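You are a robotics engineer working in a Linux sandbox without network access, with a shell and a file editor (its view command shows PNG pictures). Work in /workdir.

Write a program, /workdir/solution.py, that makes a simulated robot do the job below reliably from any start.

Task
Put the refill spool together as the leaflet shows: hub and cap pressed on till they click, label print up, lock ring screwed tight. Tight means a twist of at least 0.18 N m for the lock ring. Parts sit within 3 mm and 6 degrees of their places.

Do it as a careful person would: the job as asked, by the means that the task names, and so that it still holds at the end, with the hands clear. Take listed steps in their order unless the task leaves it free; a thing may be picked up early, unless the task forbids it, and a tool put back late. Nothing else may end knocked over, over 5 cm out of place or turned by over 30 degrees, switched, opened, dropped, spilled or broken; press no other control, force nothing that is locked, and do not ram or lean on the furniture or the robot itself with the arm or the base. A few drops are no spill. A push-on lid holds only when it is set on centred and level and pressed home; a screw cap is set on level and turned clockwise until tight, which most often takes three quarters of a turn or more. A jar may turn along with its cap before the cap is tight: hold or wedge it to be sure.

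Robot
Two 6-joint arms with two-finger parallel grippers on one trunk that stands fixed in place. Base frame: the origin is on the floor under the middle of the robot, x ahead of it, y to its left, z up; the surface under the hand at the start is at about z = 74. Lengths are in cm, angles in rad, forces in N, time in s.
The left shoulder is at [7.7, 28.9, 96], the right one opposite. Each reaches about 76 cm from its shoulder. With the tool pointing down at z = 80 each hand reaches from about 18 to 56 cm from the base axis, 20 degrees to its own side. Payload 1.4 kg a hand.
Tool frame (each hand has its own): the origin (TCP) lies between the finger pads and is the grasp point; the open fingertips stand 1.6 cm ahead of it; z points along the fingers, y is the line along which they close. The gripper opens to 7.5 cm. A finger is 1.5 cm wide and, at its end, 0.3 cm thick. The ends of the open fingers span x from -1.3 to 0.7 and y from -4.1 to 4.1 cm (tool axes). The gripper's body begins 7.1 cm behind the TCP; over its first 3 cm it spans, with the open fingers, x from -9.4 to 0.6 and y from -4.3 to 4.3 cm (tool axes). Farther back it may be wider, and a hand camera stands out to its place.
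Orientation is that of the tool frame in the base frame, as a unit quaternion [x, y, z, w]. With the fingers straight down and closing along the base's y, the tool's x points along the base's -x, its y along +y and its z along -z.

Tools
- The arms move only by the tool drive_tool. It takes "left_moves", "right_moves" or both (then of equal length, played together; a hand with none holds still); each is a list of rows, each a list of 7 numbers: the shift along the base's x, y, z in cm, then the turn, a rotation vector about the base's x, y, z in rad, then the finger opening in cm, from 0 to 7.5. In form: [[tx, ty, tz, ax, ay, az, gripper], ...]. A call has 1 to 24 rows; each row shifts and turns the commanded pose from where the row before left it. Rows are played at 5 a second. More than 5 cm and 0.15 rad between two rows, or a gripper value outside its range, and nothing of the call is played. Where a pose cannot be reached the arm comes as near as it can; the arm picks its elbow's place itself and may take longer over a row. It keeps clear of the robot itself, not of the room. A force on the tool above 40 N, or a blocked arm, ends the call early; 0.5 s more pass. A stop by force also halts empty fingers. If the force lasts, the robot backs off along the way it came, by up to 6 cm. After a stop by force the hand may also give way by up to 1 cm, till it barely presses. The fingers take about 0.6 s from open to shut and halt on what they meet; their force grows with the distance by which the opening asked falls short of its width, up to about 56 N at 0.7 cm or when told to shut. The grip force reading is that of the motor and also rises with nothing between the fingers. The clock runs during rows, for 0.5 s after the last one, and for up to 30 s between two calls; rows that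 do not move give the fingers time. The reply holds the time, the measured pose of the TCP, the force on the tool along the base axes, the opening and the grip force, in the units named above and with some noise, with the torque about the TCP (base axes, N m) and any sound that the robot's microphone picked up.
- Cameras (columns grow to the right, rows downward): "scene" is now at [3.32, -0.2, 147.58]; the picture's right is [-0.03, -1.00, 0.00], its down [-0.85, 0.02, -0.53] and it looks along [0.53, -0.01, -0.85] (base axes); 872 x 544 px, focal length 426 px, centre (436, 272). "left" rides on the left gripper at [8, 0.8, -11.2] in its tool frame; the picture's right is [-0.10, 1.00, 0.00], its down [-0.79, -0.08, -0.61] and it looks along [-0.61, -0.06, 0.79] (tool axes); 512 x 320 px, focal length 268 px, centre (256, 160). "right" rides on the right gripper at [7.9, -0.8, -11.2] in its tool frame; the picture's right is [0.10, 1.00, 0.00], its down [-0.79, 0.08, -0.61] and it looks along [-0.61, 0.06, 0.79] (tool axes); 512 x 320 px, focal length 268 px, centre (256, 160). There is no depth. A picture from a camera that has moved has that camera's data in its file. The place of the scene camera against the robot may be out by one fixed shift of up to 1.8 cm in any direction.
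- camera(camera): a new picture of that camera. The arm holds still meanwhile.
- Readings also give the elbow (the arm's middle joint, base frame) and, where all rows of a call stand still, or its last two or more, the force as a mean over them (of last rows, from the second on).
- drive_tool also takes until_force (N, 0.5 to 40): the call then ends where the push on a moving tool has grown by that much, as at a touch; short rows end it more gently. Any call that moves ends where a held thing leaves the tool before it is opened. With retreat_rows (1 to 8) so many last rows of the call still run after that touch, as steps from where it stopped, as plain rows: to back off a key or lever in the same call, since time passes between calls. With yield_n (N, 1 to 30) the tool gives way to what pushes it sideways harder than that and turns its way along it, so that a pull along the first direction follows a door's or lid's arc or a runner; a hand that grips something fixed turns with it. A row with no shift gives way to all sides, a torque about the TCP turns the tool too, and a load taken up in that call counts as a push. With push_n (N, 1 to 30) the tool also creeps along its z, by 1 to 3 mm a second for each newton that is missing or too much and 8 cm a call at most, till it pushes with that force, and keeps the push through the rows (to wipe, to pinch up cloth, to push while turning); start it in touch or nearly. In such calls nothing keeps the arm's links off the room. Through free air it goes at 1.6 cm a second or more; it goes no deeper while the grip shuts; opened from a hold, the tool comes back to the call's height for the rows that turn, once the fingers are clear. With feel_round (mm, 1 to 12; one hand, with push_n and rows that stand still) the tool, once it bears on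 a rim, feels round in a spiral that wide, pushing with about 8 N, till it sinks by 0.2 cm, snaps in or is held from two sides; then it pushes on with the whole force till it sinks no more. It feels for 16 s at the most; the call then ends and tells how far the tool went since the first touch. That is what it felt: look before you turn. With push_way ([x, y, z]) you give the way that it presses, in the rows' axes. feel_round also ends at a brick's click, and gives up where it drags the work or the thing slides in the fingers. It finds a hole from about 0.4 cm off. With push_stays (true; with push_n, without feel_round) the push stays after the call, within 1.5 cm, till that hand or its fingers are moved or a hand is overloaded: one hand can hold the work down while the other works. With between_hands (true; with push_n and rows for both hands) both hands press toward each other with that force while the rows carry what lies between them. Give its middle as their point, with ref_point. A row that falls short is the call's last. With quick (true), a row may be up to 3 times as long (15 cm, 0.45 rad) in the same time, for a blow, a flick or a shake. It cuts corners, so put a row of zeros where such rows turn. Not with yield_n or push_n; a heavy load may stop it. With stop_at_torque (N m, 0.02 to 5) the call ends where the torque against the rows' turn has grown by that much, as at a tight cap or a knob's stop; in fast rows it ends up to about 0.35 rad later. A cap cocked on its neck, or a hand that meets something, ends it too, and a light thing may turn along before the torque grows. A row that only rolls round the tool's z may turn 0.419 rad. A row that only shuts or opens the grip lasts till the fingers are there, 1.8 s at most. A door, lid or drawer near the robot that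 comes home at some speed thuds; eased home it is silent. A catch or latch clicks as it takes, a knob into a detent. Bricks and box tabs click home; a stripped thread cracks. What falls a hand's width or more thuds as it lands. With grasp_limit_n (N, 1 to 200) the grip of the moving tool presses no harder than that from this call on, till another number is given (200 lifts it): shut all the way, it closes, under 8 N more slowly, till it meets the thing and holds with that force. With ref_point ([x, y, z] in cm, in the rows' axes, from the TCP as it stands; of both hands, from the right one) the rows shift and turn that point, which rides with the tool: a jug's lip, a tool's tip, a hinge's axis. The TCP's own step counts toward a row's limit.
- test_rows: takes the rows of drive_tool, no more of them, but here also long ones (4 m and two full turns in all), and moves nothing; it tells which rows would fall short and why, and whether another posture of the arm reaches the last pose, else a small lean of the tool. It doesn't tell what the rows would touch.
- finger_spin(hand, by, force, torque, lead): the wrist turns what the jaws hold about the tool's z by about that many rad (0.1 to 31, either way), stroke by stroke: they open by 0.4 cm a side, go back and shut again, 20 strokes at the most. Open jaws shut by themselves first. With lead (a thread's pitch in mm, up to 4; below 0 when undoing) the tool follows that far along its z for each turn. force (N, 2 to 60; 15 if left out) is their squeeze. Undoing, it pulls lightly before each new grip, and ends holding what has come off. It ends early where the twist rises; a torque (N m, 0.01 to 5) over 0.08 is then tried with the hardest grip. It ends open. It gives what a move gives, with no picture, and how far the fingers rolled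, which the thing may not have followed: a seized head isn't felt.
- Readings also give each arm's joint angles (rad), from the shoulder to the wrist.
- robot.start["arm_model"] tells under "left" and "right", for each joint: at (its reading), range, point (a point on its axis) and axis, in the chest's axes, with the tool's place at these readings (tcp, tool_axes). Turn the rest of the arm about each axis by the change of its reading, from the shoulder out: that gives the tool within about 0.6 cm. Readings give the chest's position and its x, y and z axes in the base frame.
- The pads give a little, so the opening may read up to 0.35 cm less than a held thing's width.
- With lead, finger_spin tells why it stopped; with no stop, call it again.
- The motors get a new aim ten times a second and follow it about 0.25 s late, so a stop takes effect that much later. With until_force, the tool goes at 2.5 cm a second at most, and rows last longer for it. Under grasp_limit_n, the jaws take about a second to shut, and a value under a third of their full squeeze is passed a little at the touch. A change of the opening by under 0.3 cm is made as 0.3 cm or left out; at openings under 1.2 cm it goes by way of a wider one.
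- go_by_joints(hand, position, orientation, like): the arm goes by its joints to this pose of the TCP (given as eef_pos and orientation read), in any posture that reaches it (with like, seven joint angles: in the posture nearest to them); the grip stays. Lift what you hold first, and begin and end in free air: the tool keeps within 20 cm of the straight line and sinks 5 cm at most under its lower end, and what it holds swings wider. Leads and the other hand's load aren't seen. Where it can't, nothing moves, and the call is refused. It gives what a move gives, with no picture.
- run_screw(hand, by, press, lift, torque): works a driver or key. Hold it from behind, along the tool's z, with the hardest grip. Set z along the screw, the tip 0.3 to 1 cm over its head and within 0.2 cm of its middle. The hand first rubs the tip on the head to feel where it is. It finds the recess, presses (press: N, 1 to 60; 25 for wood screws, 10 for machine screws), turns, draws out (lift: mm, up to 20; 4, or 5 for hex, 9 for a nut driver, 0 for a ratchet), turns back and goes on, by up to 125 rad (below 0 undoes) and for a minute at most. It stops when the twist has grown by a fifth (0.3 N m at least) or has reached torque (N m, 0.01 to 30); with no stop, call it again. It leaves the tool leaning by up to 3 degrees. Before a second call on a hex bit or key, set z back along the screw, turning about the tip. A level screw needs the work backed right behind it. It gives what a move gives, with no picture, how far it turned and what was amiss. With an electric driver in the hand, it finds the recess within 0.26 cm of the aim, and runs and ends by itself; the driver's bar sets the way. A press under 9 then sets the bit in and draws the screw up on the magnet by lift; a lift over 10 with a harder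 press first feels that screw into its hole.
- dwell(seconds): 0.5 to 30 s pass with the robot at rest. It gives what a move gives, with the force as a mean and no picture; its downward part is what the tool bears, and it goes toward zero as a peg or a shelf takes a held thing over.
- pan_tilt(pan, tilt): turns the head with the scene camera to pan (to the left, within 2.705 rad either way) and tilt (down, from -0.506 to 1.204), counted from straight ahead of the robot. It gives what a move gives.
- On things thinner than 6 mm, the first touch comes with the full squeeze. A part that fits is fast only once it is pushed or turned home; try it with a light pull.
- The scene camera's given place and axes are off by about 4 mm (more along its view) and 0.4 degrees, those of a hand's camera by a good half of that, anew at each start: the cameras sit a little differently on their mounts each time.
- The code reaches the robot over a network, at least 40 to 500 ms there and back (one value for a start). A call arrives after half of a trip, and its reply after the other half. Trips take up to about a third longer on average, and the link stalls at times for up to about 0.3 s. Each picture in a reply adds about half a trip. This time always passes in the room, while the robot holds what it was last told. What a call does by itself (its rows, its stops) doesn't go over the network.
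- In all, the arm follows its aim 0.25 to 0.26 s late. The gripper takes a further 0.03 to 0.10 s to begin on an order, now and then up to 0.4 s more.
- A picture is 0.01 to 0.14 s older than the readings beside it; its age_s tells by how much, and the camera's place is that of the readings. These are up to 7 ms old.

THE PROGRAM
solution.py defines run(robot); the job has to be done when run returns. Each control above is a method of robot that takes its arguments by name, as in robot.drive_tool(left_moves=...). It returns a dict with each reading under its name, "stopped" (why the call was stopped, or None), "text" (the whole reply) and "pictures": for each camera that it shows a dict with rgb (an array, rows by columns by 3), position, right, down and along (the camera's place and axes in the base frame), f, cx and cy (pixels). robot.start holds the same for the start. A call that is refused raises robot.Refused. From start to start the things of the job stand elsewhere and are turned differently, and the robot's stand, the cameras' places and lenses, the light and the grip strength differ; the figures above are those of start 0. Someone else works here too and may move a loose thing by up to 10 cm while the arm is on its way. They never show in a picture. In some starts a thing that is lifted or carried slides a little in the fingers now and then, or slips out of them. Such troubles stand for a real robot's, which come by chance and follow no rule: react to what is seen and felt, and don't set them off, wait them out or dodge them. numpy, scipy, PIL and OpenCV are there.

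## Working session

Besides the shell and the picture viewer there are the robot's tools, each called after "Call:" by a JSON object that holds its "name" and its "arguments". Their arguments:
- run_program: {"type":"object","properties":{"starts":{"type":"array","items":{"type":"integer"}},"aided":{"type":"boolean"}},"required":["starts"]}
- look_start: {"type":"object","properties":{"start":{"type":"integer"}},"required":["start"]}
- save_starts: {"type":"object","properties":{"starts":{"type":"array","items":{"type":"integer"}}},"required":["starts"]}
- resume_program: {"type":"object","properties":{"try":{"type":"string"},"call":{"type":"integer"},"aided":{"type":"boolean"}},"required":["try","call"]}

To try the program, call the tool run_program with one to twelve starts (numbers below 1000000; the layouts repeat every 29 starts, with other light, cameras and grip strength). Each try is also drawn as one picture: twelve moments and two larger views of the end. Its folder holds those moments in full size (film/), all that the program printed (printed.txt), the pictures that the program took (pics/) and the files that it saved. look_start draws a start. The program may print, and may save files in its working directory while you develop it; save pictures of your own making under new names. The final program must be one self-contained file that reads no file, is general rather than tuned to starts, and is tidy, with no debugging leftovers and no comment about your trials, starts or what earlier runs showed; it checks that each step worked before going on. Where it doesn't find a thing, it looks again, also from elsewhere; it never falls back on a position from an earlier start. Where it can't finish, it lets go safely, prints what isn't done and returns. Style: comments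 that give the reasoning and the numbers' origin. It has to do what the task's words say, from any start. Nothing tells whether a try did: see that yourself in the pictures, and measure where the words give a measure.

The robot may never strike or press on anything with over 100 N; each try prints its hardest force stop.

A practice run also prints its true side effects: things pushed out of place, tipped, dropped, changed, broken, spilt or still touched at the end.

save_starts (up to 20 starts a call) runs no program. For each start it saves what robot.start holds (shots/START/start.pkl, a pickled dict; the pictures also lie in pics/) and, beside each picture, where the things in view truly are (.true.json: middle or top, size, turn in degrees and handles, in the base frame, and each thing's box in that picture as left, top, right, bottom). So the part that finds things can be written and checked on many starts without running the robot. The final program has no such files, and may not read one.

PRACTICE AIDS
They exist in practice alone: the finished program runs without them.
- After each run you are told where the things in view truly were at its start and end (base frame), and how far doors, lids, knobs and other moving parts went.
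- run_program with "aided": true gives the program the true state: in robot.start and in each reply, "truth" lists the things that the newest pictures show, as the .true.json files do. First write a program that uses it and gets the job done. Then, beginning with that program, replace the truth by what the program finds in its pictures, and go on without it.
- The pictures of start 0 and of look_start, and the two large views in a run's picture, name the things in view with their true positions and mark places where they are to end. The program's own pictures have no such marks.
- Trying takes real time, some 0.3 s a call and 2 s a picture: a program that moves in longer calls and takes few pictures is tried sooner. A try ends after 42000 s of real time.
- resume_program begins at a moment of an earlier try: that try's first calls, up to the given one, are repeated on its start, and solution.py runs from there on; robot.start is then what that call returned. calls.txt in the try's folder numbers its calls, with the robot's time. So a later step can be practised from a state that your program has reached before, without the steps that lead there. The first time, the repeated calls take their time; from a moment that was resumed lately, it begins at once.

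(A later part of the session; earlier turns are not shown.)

View /tmp/sheet0.png

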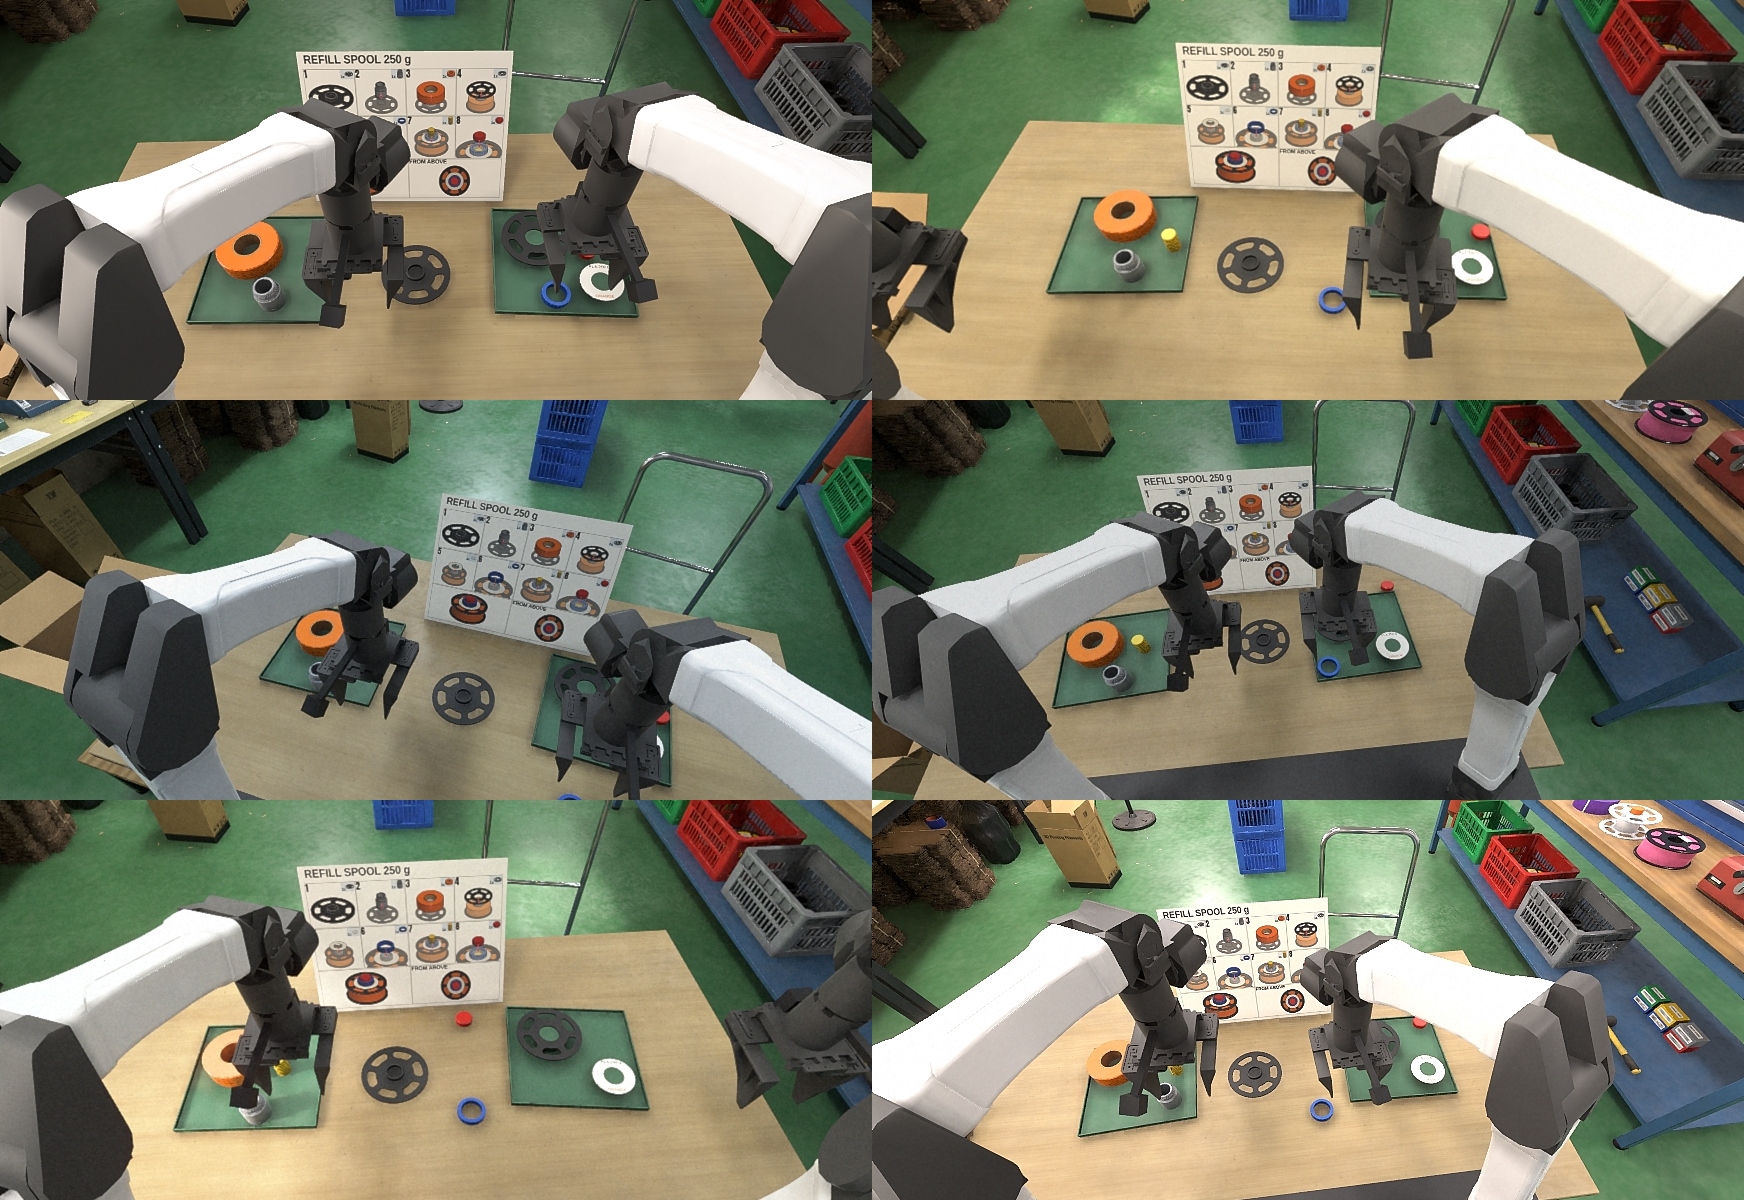

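```bash
cd /workdir; cat > /tmp/a.py <<'E'
import pickle, json, numpy as np
from PIL import Image
im=Image.fromarray(pickle.load(open(f'shots/4/start.pkl','rb'))['pictures']['scene']['rgb'])
im.crop((290,50,520,215)).resize((230*6,165*6),Image.LANCZOS).save('/tmp/leaf.png')
for i in range(29):
    s=pickle.load(open(f'shots/{i}/start.pkl','rb'))
    p=s['pictures']
    print(i,s['left_eef_pos'],s['left_orientation'],s['right_eef_pos'],s['right_orientation'],s['head pan, tilt'],p['scene']['f'],p['left']['f'],p['right']['f'],p['scene']['rgb'].shape,p['left']['rgb'].shape,s['chest position'])
E
python3 /tmp/a.py
```

```text
0 [31.68, 10.58, 95.52] [0.002, 1.0, -0.008, 0.003] [33.92, -20.23, 95.41] [-0.001, 1.0, 0.004, 0.002] [-0.026, 1.011] 426.0 267.9 267.9 (544, 872, 3) (320, 512, 3) [0.01, 0.0, 96.0]
1 [23.78, 48.98, 100.94] [-0.003, 1.0, 0.007, -0.001] [26.03, -8.55, 99.98] [-0.002, 1.0, 0.002, 0.004] [0.044, 0.995] 422.3 267.9 267.9 (544, 872, 3) (320, 512, 3) [0.0, -0.0, 96.02]
2 [32.26, 22.73, 95.44] [0.0, 1.0, -0.005, 0.002] [30.7, -12.77, 95.38] [-0.003, 1.0, 0.0, -0.003] [0.312, 0.923] 398.4 267.9 267.9 (544, 872, 3) (320, 512, 3) [-0.02, -0.01, 96.0]
3 [30.8, 12.67, 95.46] [0.001, 1.0, -0.005, -0.002] [31.86, -9.59, 95.44] [-0.002, 1.0, 0.005, -0.001] [-0.103, 1.075] 324.7 267.9 267.9 (544, 872, 3) (320, 512, 3) [0.0, 0.03, 96.0]
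4 [35.54, 17.25, 95.46] [0.0, 1.0, -0.003, 0.001] [25.94, -46.41, 100.06] [0.002, 1.0, -0.005, 0.001] [-0.075, 0.99] 419.3 267.9 267.9 (544, 872, 3) (320, 512, 3) [-0.0, 0.01, 96.0]
5 [29.98, 14.73, 102.48] [0.0, 1.0, -0.004, -0.001] [30.91, -12.36, 95.47] [-0.002, 1.0, 0.006, 0.001] [-0.127, 1.009] 332.8 267.9 267.9 (544, 872, 3) (320, 512, 3) [-0.01, 0.0, 96.01]
6 [35.48, 48.21, 95.56] [-0.003, 1.0, 0.009, 0.004] [23.89, -49.02, 102.14] [0.002, 1.0, -0.006, -0.001] [0.052, 1.061] 405.1 267.9 267.9 (544, 872, 3) (320, 512, 3) [0.0, -0.02, 96.01]
7 [32.97, 21.67, 97.47] [0.0, 1.0, -0.002, -0.001] [35.96, -47.5, 95.3] [0.002, 1.0, -0.01, 0.003] [0.398, 0.901] 350.9 267.9 267.9 (544, 872, 3) (320, 512, 3) [0.0, 0.02, 96.0]
8 [25.58, 9.84, 101.21] [0.002, 1.0, -0.003, 0.003] [35.94, -16.21, 95.46] [-0.003, 1.0, 0.005, 0.001] [0.093, 0.995] 409.5 267.9 267.9 (544, 872, 3) (320, 512, 3) [0.01, 0.01, 95.98]
9 [26.1, 8.79, 100.13] [0.001, 1.0, 0.001, 0.004] [34.75, -18.86, 95.4] [0.0, 1.0, 0.006, 0.003] [-0.059, 1.019] 363.1 267.9 267.9 (544, 872, 3) (320, 512, 3) [0.0, 0.01, 96.03]
10 [32.14, 53.44, 95.5] [-0.002, 1.0, 0.01, 0.002] [33.36, -51.61, 95.57] [0.002, 1.0, -0.011, 0.002] [0.103, 0.92] 410.6 267.9 267.9 (544, 872, 3) (320, 512, 3) [-0.01, -0.01, 95.98]
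11 [31.54, 10.51, 95.53] [0.003, 1.0, -0.005, 0.0] [34.53, -19.04, 95.39] [0.0, 1.0, 0.004, -0.001] [0.066, 1.051] 391.5 267.9 267.9 (544, 872, 3) (320, 512, 3) [0.0, -0.02, 96.01]
12 [28.4, 43.46, 101.71] [-0.003, 1.0, 0.007, 0.001] [33.69, -20.61, 95.41] [0.001, 1.0, 0.005, 0.002] [-0.131, 1.014] 377.6 267.9 267.9 (544, 872, 3) (320, 512, 3) [0.0, 0.01, 96.0]
13 [24.84, 48.18, 99.82] [-0.004, 1.0, 0.01, -0.002] [34.4, -49.72, 95.56] [0.002, 1.0, -0.01, 0.002] [-0.195, 0.902] 368.8 267.9 267.9 (544, 872, 3) (320, 512, 3) [-0.01, 0.0, 96.0]
14 [35.0, 18.32, 95.43] [0.0, 1.0, -0.004, 0.001] [27.91, -44.23, 95.27] [0.003, 1.0, -0.005, -0.004] [0.096, 1.124] 423.8 267.9 267.9 (544, 872, 3) (320, 512, 3) [-0.01, -0.0, 96.01]
15 [26.59, 46.26, 97.72] [-0.003, 1.0, 0.005, 0.0] [26.32, -46.89, 95.2] [0.003, 1.0, -0.005, -0.003] [-0.119, 1.072] 372.0 267.9 267.9 (544, 872, 3) (320, 512, 3) [0.0, -0.01, 95.99]
16 [36.73, 22.42, 95.34] [0.001, 1.0, -0.006, -0.001] [29.09, -41.57, 94.99] [0.001, 1.0, -0.005, -0.005] [0.23, 1.18] 418.3 267.9 267.9 (544, 872, 3) (320, 512, 3) [-0.0, 0.0, 95.99]
17 [34.8, 18.41, 95.45] [0.0, 1.0, -0.004, -0.001] [30.7, -12.85, 95.48] [-0.002, 1.0, 0.007, 0.0] [-0.113, 1.004] 401.4 267.9 267.9 (544, 872, 3) (320, 512, 3) [0.0, -0.01, 96.0]
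18 [34.22, 20.1, 95.46] [0.0, 1.0, 0.003, 0.004] [28.42, -43.35, 95.23] [0.001, 1.0, -0.003, -0.006] [0.182, 1.131] 349.1 267.9 267.9 (544, 872, 3) (320, 512, 3) [-0.02, 0.0, 95.99]
19 [31.98, 9.47, 95.54] [0.003, 1.0, -0.005, 0.001] [29.18, -16.27, 102.58] [0.001, 1.0, 0.004, 0.0] [0.021, 1.009] 400.2 267.9 267.9 (544, 872, 3) (320, 512, 3) [-0.0, -0.01, 96.0]
20 [30.26, 14.69, 100.95] [0.0, 1.0, 0.002, 0.005] [35.18, -17.91, 95.4] [-0.001, 1.0, 0.005, 0.001] [0.0, 0.965] 411.5 267.9 267.9 (544, 872, 3) (320, 512, 3) [0.01, 0.02, 96.0]
21 [30.64, 13.2, 98.15] [0.0, 1.0, -0.004, -0.001] [30.88, -12.44, 100.28] [-0.003, 1.0, 0.003, -0.002] [0.026, 1.011] 428.7 267.9 267.9 (544, 872, 3) (320, 512, 3) [-0.0, 0.0, 96.01]
22 [35.84, 17.09, 95.55] [0.001, 1.0, 0.002, 0.006] [27.54, -45.22, 98.24] [0.003, 1.0, -0.007, 0.001] [0.154, 1.1] 416.1 267.9 267.9 (544, 872, 3) (320, 512, 3) [-0.02, -0.0, 96.0]
23 [33.8, 20.74, 95.43] [0.0, 1.0, 0.004, 0.003] [25.62, -9.74, 100.23] [-0.002, 1.0, -0.001, 0.003] [0.126, 1.058] 337.7 267.9 267.9 (544, 872, 3) (320, 512, 3) [0.0, 0.01, 96.01]
24 [32.15, 8.66, 95.54] [0.004, 1.0, -0.007, 0.002] [33.55, -20.65, 97.46] [0.0, 1.0, 0.004, -0.002] [0.005, 1.031] 403.3 267.9 267.9 (544, 872, 3) (320, 512, 3) [0.01, -0.01, 96.02]
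25 [29.52, 41.32, 100.55] [0.0, 1.0, 0.005, -0.001] [26.98, -58.13, 95.58] [0.002, 1.0, -0.01, 0.001] [-0.091, 1.155] 363.5 267.9 267.9 (544, 872, 3) (320, 512, 3) [-0.01, -0.0, 96.0]
26 [30.36, 13.85, 95.38] [0.0, 1.0, 0.008, -0.003] [35.49, -17.13, 95.43] [-0.003, 1.0, 0.006, 0.001] [0.093, 0.979] 343.5 267.9 267.9 (544, 872, 3) (320, 512, 3) [-0.02, 0.01, 95.99]
27 [33.77, 20.75, 95.48] [0.0, 1.0, 0.002, 0.003] [31.16, -12.03, 97.67] [-0.002, 1.0, 0.008, 0.003] [0.12, 0.998] 435.0 267.9 267.9 (544, 872, 3) (320, 512, 3) [0.02, -0.0, 96.0]
28 [31.24, 11.51, 99.8] [0.003, 1.0, -0.006, 0.002] [26.91, -45.36, 101.14] [0.002, 1.0, -0.007, 0.0] [0.063, 1.061] 422.4 267.9 267.9 (544, 872, 3) (320, 512, 3) [0.0, 0.01, 95.99]
```

View /tmp/leaf.png

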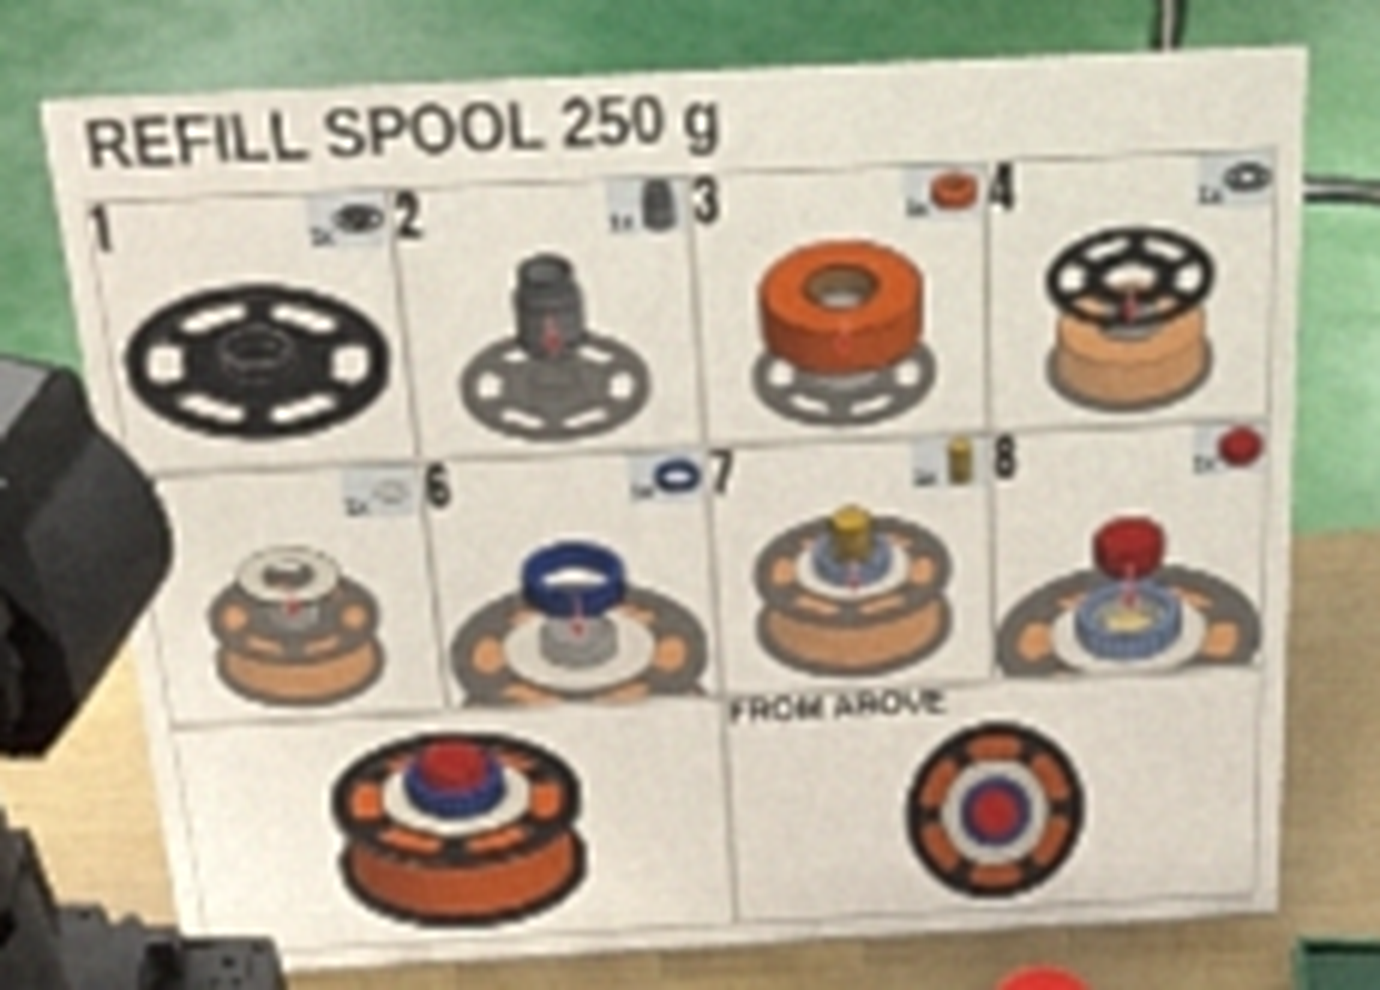

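```bash
cd /workdir; cat > /tmp/a.py <<'E'
import pickle, json, numpy as np
from PIL import Image, ImageDraw
W=Image.new('RGB',(10*160,3*160))
for i in range(29):
    s=pickle.load(open(f'shots/{i}/start.pkl','rb'))
    best=None
    for c in ('scene','right'):
        t=json.load(open(f'shots/{i}/pics/000_{c}.true.json'))
        for th in t['things']:
            if th['name']=='label ring' and 'box' in th:
                b=th['box']; a=(b[2]-b[0])*(b[3]-b[1])
                if best is None or a>best[0]: best=(a,c,b,th)
    if best:
        a,c,b,th=best
        cx,cy=(b[0]+b[2])/2,(b[1]+b[3])/2; r=max(b[2]-b[0],b[3]-b[1])*.65
        im=Image.fromarray(s['pictures'][c]['rgb']).crop((int(cx-r),int(cy-r),int(cx+r),int(cy+r))).resize((160,160),Image.BICUBIC)
        ImageDraw.Draw(im).text((2,2),f"{i} {th['yaw']} {th['tilt']}",fill=(255,0,0))
        W.paste(im,((i%10)*160,(i//10)*160))
W.save('/tmp/labels.png')
E
python3 /tmp/a.py
```

```text
(no output)
```

View /tmp/labels.png

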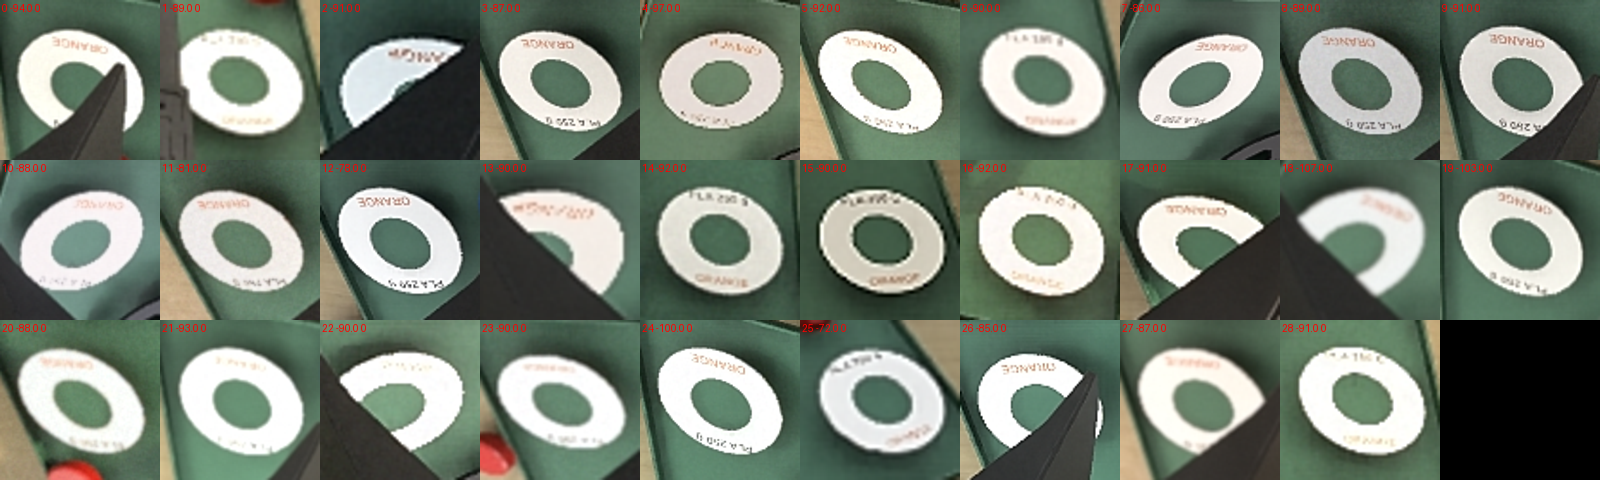

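View /tmp/sheet1.png

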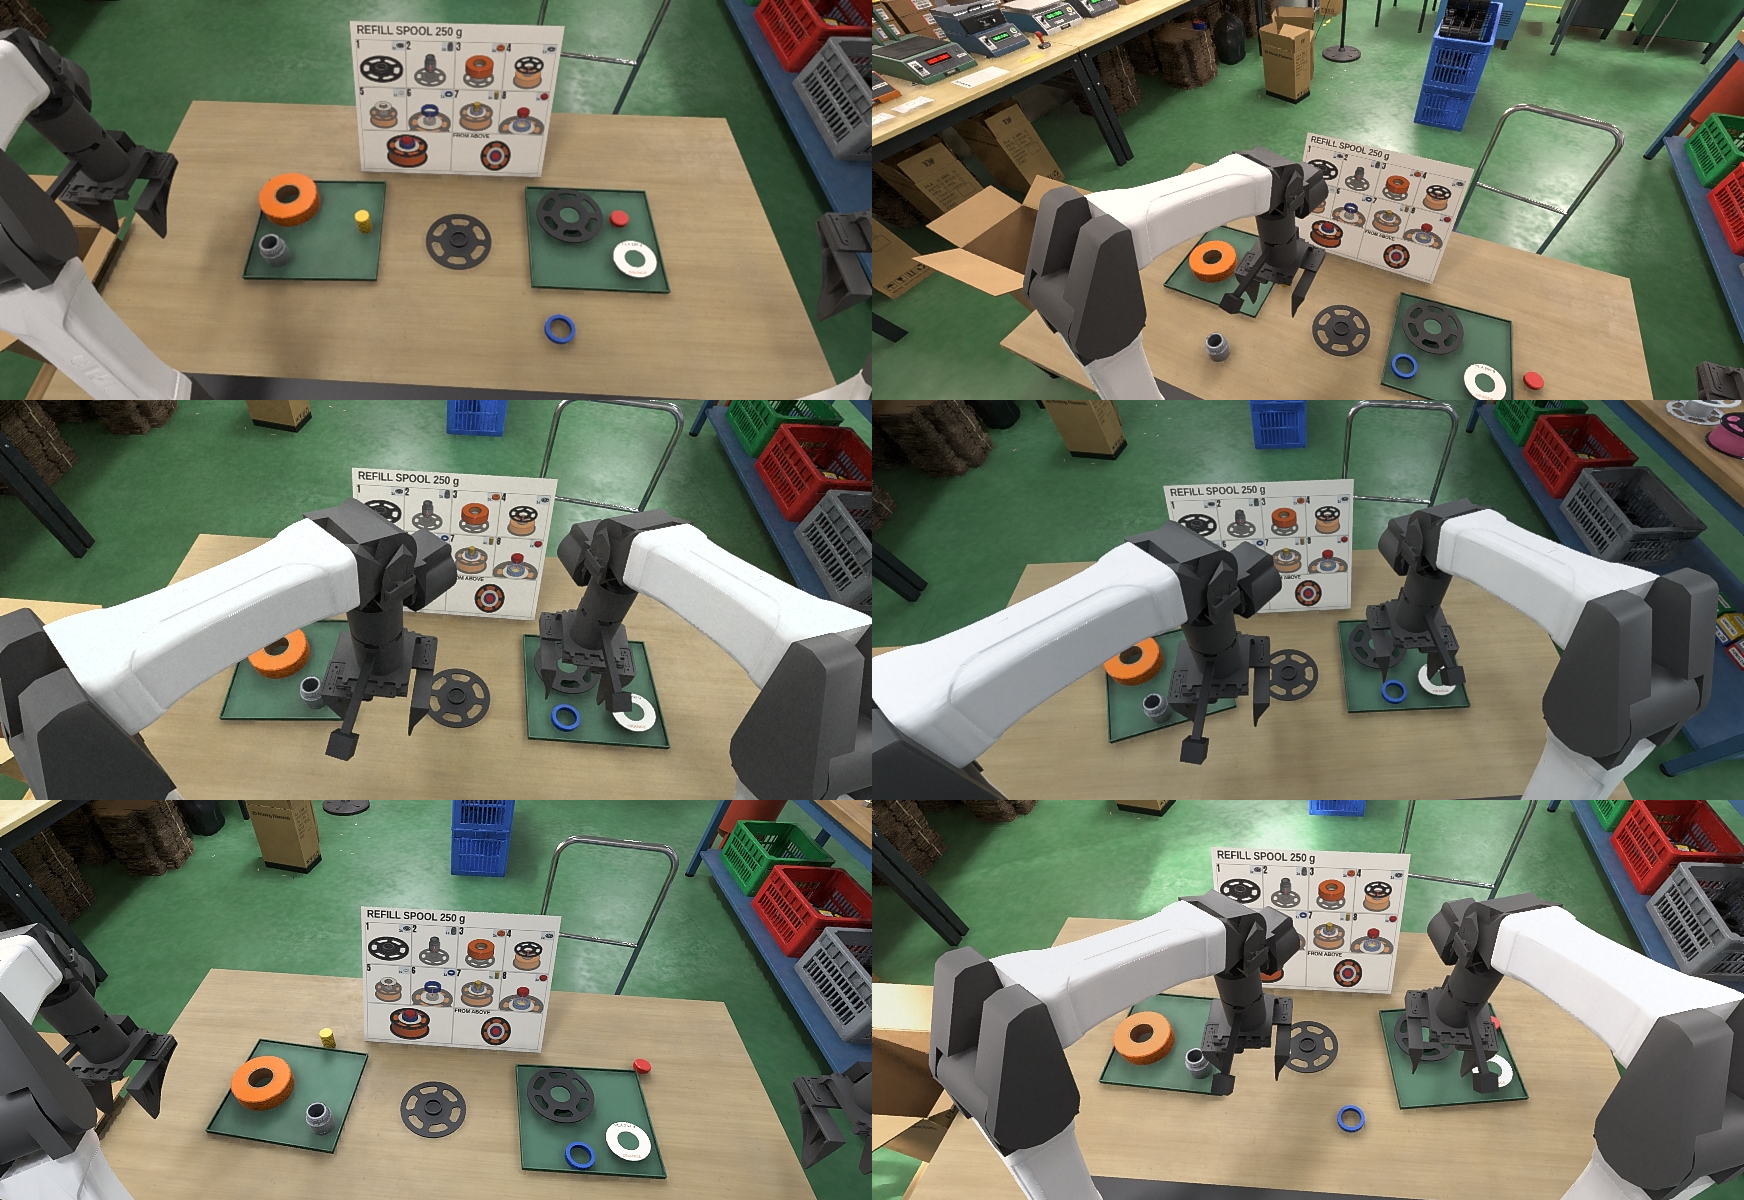

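```bash
cd /workdir; cat > solution.py <<'E'
import numpy as np, pickle, time, os, sys
from scipy.spatial.transform import Rotation as Rot
def ori(yaw, tilt):
    R0=np.diag([-1.,1,-1])
    return Rot.from_euler('z',yaw).as_matrix()@Rot.from_euler('y',-tilt).as_matrix()@R0
def run(robot):
    print(os.getcwd(), os.listdir('.'), sys.version)
    print([a for a in dir(robot) if not a.startswith('_')])
    st=[robot.start]
    T={t['name']:t for t in robot.start['truth']} if isinstance(robot.start['truth'],list) else robot.start['truth']
    print(str(robot.start['truth'])[:600])
    def go(hand,p,R,g=7.5,show=False):
        r=st[0]
        p0=np.array(r[hand+'_eef_pos']); R0=Rot.from_quat(r[hand+'_orientation']).as_matrix()
        d=np.array(p)-p0; w=Rot.from_matrix(R@R0.T).as_rotvec()
        n=int(max(np.linalg.norm(d)/3,np.linalg.norm(w)/.12))+1
        rows=[[*(d/n),*(w/n),g]]*n
        t=time.time()
        r=robot.drive_tool(**{hand+'_moves':[list(map(float,x)) for x in rows]})
        st[0]=r
        if show: print(r['text'], list(r['pictures']), [k for k in r])
        R1=Rot.from_quat(r[hand+'_orientation']).as_matrix()
        print(hand,np.round(p,2),'err',np.round(np.array(r[hand+'_eef_pos'])-p,2),np.round(np.degrees(Rot.from_matrix(R1@R.T).as_rotvec()),1),r['stopped'],r[hand+'_wrist_force'],r['time_s'],round(time.time()-t,1))
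    def pic(c):
        r=robot.camera(camera=c); st[0]=r
    # start 6
    go('left',[36,35,88],ori(0,0),show=True); pic('left')
    go('left',[43.6,35,84],ori(0,0)); pic('left')
    go('left',[43.6,35,84],ori(0,0));
    go('left',[43.6,35,84],ori(0,0));
    go('left',[38,35,80],ori(0,0.5)); pic('left')
    go('left',[40,35,88],ori(0,0.3));
    go('left',[56,35,84],ori(0,0.3)); pic('left')
    go('left',[50,19,86],ori(-.3,0.2));
    go('left',[49,19,82],ori(-.3,0.4)); pic('left')
    go('left',[46,2,86],ori(-.6,0.2)); 
    go('left',[48,-1,79],ori(-.6,0.25)); pic('left')
    go('left',[44,2,78],ori(-.6,0.6)); pic('left')
    go('left',[46,2,90],ori(-.6,0.2)); 
    go('left',[58,9,96],ori(-.3,0.9)); pic('left')
    go('left',[62,3,90],ori(-.4,0.9)); pic('left')
    go('left',[30,40,95],ori(0,0));
    go('right',[30,-22,86],ori(0,0)); 
    go('right',[30,-22,79],ori(0,0)); pic('right')
    go('right',[28,-22,78],ori(0,0.5)); pic('right')
    go('right',[40,-37,86],ori(0,0.2));
    go('right',[45,-37.7,80],ori(0,0.0)); pic('right')
    go('right',[41,-37.7,79.5],ori(0,0.7)); pic('right')
    go('right',[54,-36.5,81],ori(0,0.3)); pic('right')
    go('right',[54,-36.5,79.5],ori(0,0.7)); pic('right')
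    go('right',[54,-26,82],ori(0,0.25)); pic('right')
    go('right',[49,-26,79.5],ori(0,0.7)); pic('right')
    go('right',[30,-40,95],ori(0,0));
    r=robot.camera(camera='scene'); print(r['text'])
E
```

```text
(no output)
```

Call:
{"name": "run_program", "arguments": {"starts": [6], "aided": true}}

```text
start 6: the program crashed; ended at 2 s after 2 calls; force stops 0; side effects: none; picture: runs/003_start6/film.png
truly, at the start (base frame, cm): lower flange middle [49.7, -2.2, 74.6], turned -93.0 degrees; filament refill middle [57.3, 35.2, 76.2], turned 16.0 degrees; upper flange middle [56.0, -25.7, 76.4], turned -90.0 degrees; label ring middle [45.8, -37.7, 76.3], turned -90.0 degrees; desiccant cartridge middle [51.6, 18.0, 76.8], turned 6.0 degrees; refill hub middle [43.6, 35.0, 77.2], turned 56.0 degrees; lock ring middle [30.5, -21.7, 74.7], turned -41.0 degrees; hub cap middle [56.1, -36.5, 75.3], turned 2.0 degrees; refill tray middle [51.4, 28.0, 74.6], turned -88.0 degrees; near end flap middle [40.0, 73.5, 74.1], turned to 150.0 degrees (shut 0.0, open 170.0); flange tray middle [52.0, -30.5, 75.1], turned -90.0 degrees
truly, at the end (base frame, cm): lower flange middle [49.7, -2.2, 74.6], turned -93.0 degrees; filament refill middle [57.3, 35.2, 76.2], turned 16.0 degrees; upper flange middle [56.0, -25.7, 76.4], turned -90.0 degrees; label ring middle [45.8, -37.7, 76.3], turned -90.0 degrees; desiccant cartridge middle [51.6, 18.0, 76.8], turned 6.0 degrees; refill hub middle [43.6, 35.0, 77.2], turned 56.0 degrees; lock ring middle [30.5, -21.7, 74.7], turned -41.0 degrees; hub cap middle [56.1, -36.5, 75.3], turned 2.0 degrees; refill tray middle [51.4, 28.0, 74.6], turned -88.0 degrees; near end flap middle [40.0,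 73.5, 74.1], turned to 150.0 degrees (shut 0.0, open 170.0); flange tray middle [52.0, -30.5, 75.1], turned -90.0 degrees
truly, parts that move: near end flap turns from 0 (shut) to 170 (open) degrees: 150 at the start, 150 to 150 on the way, 150 at the end
ame': 'lower flange', 'centre': [49.7, -2.2, 74.6], 'size': [14.0, 14.0, 1.2], 'yaw': -93.0, 'tilt': 0, 'foot_top_z': [74.0, 75.2]}, {'name': 'filament refill', 'centre': [57.3, 35.2, 76.2], 'size': [12.4, 12.4, 3.6], 'yaw': 16.0, 'tilt': 0, 'foot_top_z': [74.4, 78.0]}, {'name': 'upper flange', 'centre': [56.0, -25.7, 76.4], 'size': [14.0, 14.0, 0.4], 'yaw': -90.0, 'tilt': 0, 'foot_top_z': [76.2, 76.6]}, {'name': 'label ring', 'centre': [45.8, -37.7, 76.3], 'size': [8.4, 8.4, 0.2], 'yaw': -90.0, 'tilt': 0, 'foot_top_z': [76.2, 76.4]}, {'name': 'desiccant cartridge', 'centre': [51.6, 18.0, 
time_s: 1.8
left_eef_pos: [36.17, 35.24, 88.12]
left_orientation: [0.002, 1.0, 0.0, -0.003]
left_wrist_force: [0.3, 1.0, 0.9]
left_ft_torque: [0.04, 0.03, -0.02]
left_opening: 7.5
left_grip_force: 0.0
left_joint angles: [-0.148, 0.361, 0.0, 1.796, 0.99, 1.573, -0.152]
left_elbow: [17.21, 31.69, 120.69]
right_eef_pos: [23.89, -49.02, 102.14]
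right_orientation: [0.002, 1.0, -0.006, -0.001]
right_wrist_force: [-0.9, -0.6, 0.1]
right_ft_torque: [-0.02, -0.02, -0.02]
right_opening: 7.5
right_grip_force: 0.1
right_joint angles: [-0.702, 0.084, 0.0, 1.573, 1.478, 1.581, -0.698]
right_elbow: [9.2, -32.71, 122.3]
left joints allow a turn about the tool's z of: [1.92, -2.269]
chest position: [0.0, -0.02, 96.01]
chest axes: [[1.0, 0.0, 0.0], [0.0, 1.0, 0.0], [0.0, 0.0, 1.0]]
head pan, tilt: [0.052, 1.061] [] ['stopped', 'text', 'time_s', 'left_eef_pos', 'left_orientation', 'left_wrist_force', 'left_ft_torque', 'left_opening', 'left_grip_force', 'left_joint angles', 'left_elbow', 'right_eef_pos', 'right_orientation', 'right_wrist_force', 'right_ft_torque', 'right_opening', 'right_grip_force', 'right_joint angles', 'right_elbow', "left joints allow a turn about the tool's z of", 'chest position', 'chest axes', 'head pan, tilt', 'truth', 'pictures']
left [36 35 88] err [0.17 0.24 0.12] [ 0.   0.3 -0.2] None [0.3, 1.0, 0.9] 1.8 1.4
Traceback (most recent call last):
  File "solution.py", line 28, in run
    go('left',[43.6,35,84],ori(0,0)); pic('left')
    ~~^^^^^^^^^^^^^^^^^^^^^^^^^^^^^^
  File "solution.py", line 14, in go
    p0=np.array(r[hand+'_eef_pos']); R0=Rot.from_quat(r[hand+'_orientation']).as_matrix()
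                ~^^^^^^^^^^^^^^^^^
KeyError: 'left_eef_pos'
```

```bash
cd /workdir; ls -R runs | head -40; head -c 900 runs/003_start6/printed.txt; cat runs/003_start6/calls.txt; python3 - <<'E'
s=open('solution.py').read()
s=s.replace("r=robot.camera(camera=c); st[0]=r","r=robot.camera(camera=c)")
s=s.replace("    print(str(robot.start['truth'])[:600])\n","").replace(",show=True","")
open('solution.py','w').write(s)
E
```

```text
runs:
003_start6

runs/003_start6:
calls.txt
film
film.png
pics
printed.txt
solution.py

runs/003_start6/film:
00_0s.png
01_0s.png
02_0s.png
03_0s.png
04_0s.png
05_0s.png
06_2s.png
07_2s.png
08_2s.png
09_2s.png
10_2s.png
11_2s.png

runs/003_start6/pics:
000_left.json
000_left.png
000_right.json
000_right.png
000_scene.json
000_scene.png
002_left.json
002_left.png
/workdir/runs/003_start6 ['.link', 'solution.py', 'printed.txt', 'pics'] 3.13.15 (main, Aug  5 2026, 12:25:43) [GCC 15.3.0]
['Refused', 'start']
[{'name': 'lower flange', 'centre': [49.7, -2.2, 74.6], 'size': [14.0, 14.0, 1.2], 'yaw': -93.0, 'tilt': 0, 'foot_top_z': [74.0, 75.2]}, {'name': 'filament refill', 'centre': [57.3, 35.2, 76.2], 'size': [12.4, 12.4, 3.6], 'yaw': 16.0, 'tilt': 0, 'foot_top_z': [74.4, 78.0]}, {'name': 'upper flange', 'centre': [56.0, -25.7, 76.4], 'size': [14.0, 14.0, 0.4], 'yaw': -90.0, 'tilt': 0, 'foot_top_z': [76.2, 76.6]}, {'name': 'label ring', 'centre': [45.8, -37.7, 76.3], 'size': [8.4, 8.4, 0.2], 'yaw': -90.0, 'tilt': 0, 'foot_top_z': [76.2, 76.4]}, {'name': 'desiccant cartridge', 'centre': [51.6, 18.0, 
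time_s: 1.8
left_eef_pos: [36.17, 35.24, 88.12]
left_orientation: [0.002, 1.0, 0.0, -0.003]
left_wrist_force: [0.3, 1.0, 0.9]
left_ft_torque: [0.04, 0.03,1 1.8 s drive_tool
2 1.9 s camera
```

Call:
{"name": "run_program", "arguments": {"starts": [6], "aided": true}}

```text
start 6: the program ran to its end; ended at 46 s after 45 calls; force stops 0; side effects: none; picture: runs/004_start6/film.png
truly, at the start (base frame, cm): lower flange middle [49.7, -2.2, 74.6], turned -93.0 degrees; filament refill middle [57.3, 35.2, 76.2], turned 16.0 degrees; upper flange middle [56.0, -25.7, 76.4], turned -90.0 degrees; label ring middle [45.8, -37.7, 76.3], turned -90.0 degrees; desiccant cartridge middle [51.6, 18.0, 76.8], turned 6.0 degrees; refill hub middle [43.6, 35.0, 77.2], turned 56.0 degrees; lock ring middle [30.5, -21.7, 74.7], turned -41.0 degrees; hub cap middle [56.1, -36.5, 75.3], turned 2.0 degrees; refill tray middle [51.4, 28.0, 74.6], turned -88.0 degrees; near end flap middle [40.0, 73.5, 74.1], turned to 150.0 degrees (shut 0.0, open 170.0); flange tray middle [52.0, -30.5, 75.1], turned -90.0 degrees
truly, at the end (base frame, cm): lower flange middle [49.7, -2.2, 74.6], turned -93.0 degrees; filament refill middle [57.3, 35.2, 76.2], turned 16.0 degrees; upper flange middle [56.0, -25.7, 76.4], turned -90.0 degrees; label ring middle [45.8, -37.7, 76.3], turned -90.0 degrees; desiccant cartridge middle [51.6, 18.0, 76.8], turned 6.0 degrees; refill hub middle [47.0, 29.4, 77.2], turned 55.0 degrees; lock ring middle [30.5, -21.7, 74.7], turned -41.0 degrees; hub cap middle [56.1, -36.5, 75.3], turned 2.0 degrees; refill tray middle [51.4, 28.0, 74.6], turned -88.0 degrees; flange tray middle [52.0, -30.5, 75.1], turned -90.0 degrees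; near end flap middle [40.0, 73.5, 74.1], turned to 150.0 degrees (shut 0.0, open 170.0)
truly, parts that move: near end flap turns from 0 (shut) to 170 (open) degrees: 150 at the start, 150 to 150 on the way, 150 at the end
6, 12:25:43) [GCC 15.3.0]
['Refused', 'start']
left [36 35 88] err [0.16 0.28 0.16] [ 0.1  0.2 -0.2] None [1.0, 1.1, 1.4] 1.8 2.0
left [43.6 35.  84. ] err [-0.42 -0.1   0.01] [ 0.1 -0.2  0.1] None [-2.8, 0.0, -0.4] 3.1 1.4
left [43.6 35.  84. ] err [0.2  0.02 0.02] [-0.1 -0.3  0.1] None [-3.8, 0.1, 0.2] 4.0 0.9
left [43.6 35.  84. ] err [ 0.26 -0.06  0.05] [ 0.  -0.3  0. ] None [-1.9, 0.3, -0.6] 4.8 0.8
left [38 35 80] err [-0.29 -0.39 -0.45] [-0.2  1.6 -0.1] None [1.3, -0.5, -1.1] 6.4 1.4
left [40 35 88] err [-0.11  0.13  0.19] [-0.1 -1.5  0.2] None [-1.0, -0.4, -0.5] 7.7 1.5
left [56 35 84] err [0.39 0.4  0.38] [-0.  -0.2 -0.6] None [-5.2, 0.0, 0.0] 9.5 1.8
left [50 19 86] err [ 0.07  0.13 -1.18] [0.5 1.1 0.2] None [-0.6, 0.1, -0.4] 11.6 2.1
left [49 19 82] err [-0.21  0.03  0.23] [0.5 0.5 0. ] None [3.0, -0.3, -0.1] 12.6 1.2
left [46  2 86] err [ 0.26 -0.35  0.79] [-0.8 -1.3 -0. ] None [-4.1, 3.2, -0.1] 14.5 1.8
left [48 -1 79] err [-0.27  0.61  0.41] [0.3 0.7 0.2] None [-4.9, 5.0, 0.8] 15.7 1.0
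left [44  2 78] err [ 0.06 -0.32 -1.36] [ 0.4  0.6 -0.3] None [2.1, -0.6, -1.3] 17.2 1.2
left [46  2 90] err [ 0.06 -0.27  1.09] [-0.7 -1.7  0.2] None [-3.9, 2.4, -1.3] 18.9 1.7
left [58  9 96] err [-0.24 -0.21 -1.17] [ 0.6  1.6 -1.2] None [4.0, -1.6, 0.1] 20.9 2.2
left [62  3 90] err [-0.06  0.67  1.1 ] [-0.6 -0.4  1.5] None [-3.1, 1.7, -0.8] 22.2 1.1
left [30 40 95] err [ 0.57 -0.32 -0.47] [-0.6 -0.7 -0.5] None [0.0, -1.1, 0.6] 26.3 3.4
right [ 30 -22  86] err [-0.19 -0.06  0.25] [0.3 0.  0.1] None [-0.8, -0.9, 0.2] 29.1 2.3
right [ 30 -22  79] err [0.46 0.27 0.3 ] [ 0.5 -0.6  0. ] None [0.5, 0.1, 1.0] 30.3 1.2
right [ 28 -22  78] err [ 0.6  -0.02 -0.07] [-0.3 12.  -0.3] None [1.7, 0.0, -1.1] 31.9 1.0
right [ 40 -37  86] err [-0.13 -0.16  0.07] [-0.7 -0.7 -0.2] None [-2.4, 1.7, 1.1] 34.0 1.7
right [ 45.  -37.7  80. ] err [-0.05 -0.05  0.54] [ 0.9 -0.5  0. ] None [-2.4, 0.1, 0.4] 35.2 1.1
right [ 41.  -37.7  79.5] err [ 0.2   0.14 -0.93] [-0.4  1.6 -0.4] None [0.9, 0.4, -0.6] 37.1 2.5
right [ 54.  -36.5  81. ] err [-0.03 -0.27  0.76] [ 0.4 -1.6  0.4] None [-3.8, 0.0, 0.1] 39.0 1.2
right [ 54.  -36.5  79.5] err [-0.27  0.14 -1.17] [-0.8  1.7 -0.2] None [1.1, -0.2, -1.6] 40.5 1.2
right [ 54 -26  82] err [0.23 0.06 0.96] [ 0.9 -1.4  0. ] None [-4.7, -0.8, 0.2] 42.0 1.5
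right [ 49.  -26.   79.5] err [-0.03 -0.02 -0.69] [ 0.   1.3 -0.4] None [2.4, 0.0, -1.8] 43.5 1.1
right [ 30 -40  95] err [-0.12  0.4  -0.03] [ 0.3 -0.3  0.1] None [-0.9, 1.2, -0.7] 46.2 1.9
taken
```

```bash
cd /workdir; mkdir -p dev; cat > dev/sheet.py <<'E'
import sys,glob,os
from PIL import Image, ImageDraw
def sheet(files,out,cols=3,scale=1.0):
    ims=[Image.open(f).convert('RGB') for f in files]
    w,h=int(512*scale),int(320*scale)
    W=Image.new('RGB',(cols*w,((len(ims)+cols-1)//cols)*h))
    for j,(f,im) in enumerate(zip(files,ims)):
        im=im.resize((w,h),Image.BICUBIC); ImageDraw.Draw(im).text((3,3),os.path.basename(f),fill=(255,0,0))
        W.paste(im,((j%cols)*w,(j//cols)*h))
    W.save(out)
if __name__=='__main__':
    sheet(sys.argv[4:],sys.argv[1],int(sys.argv[2]),float(sys.argv[3]))
E
ls runs/004_start6/pics/*.png | xargs -n1 basename | tr '\n' ' '; python3 dev/sheet.py /tmp/s1.png 3 1.1 $(ls runs/004_start6/pics/*left.png | tail -n +2); python3 dev/sheet.py /tmp/s2.png 3 1.1 $(ls runs/004_start6/pics/*right.png | tail -n +2)
```

```text
000_left.png 000_right.png 000_scene.png 002_left.png 004_left.png 009_left.png 012_left.png 016_left.png 019_left.png 022_left.png 025_left.png 028_left.png 033_right.png 035_right.png 039_right.png 041_right.png 043_right.png 046_right.png 048_right.png 050_right.png 053_scene.png 
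```

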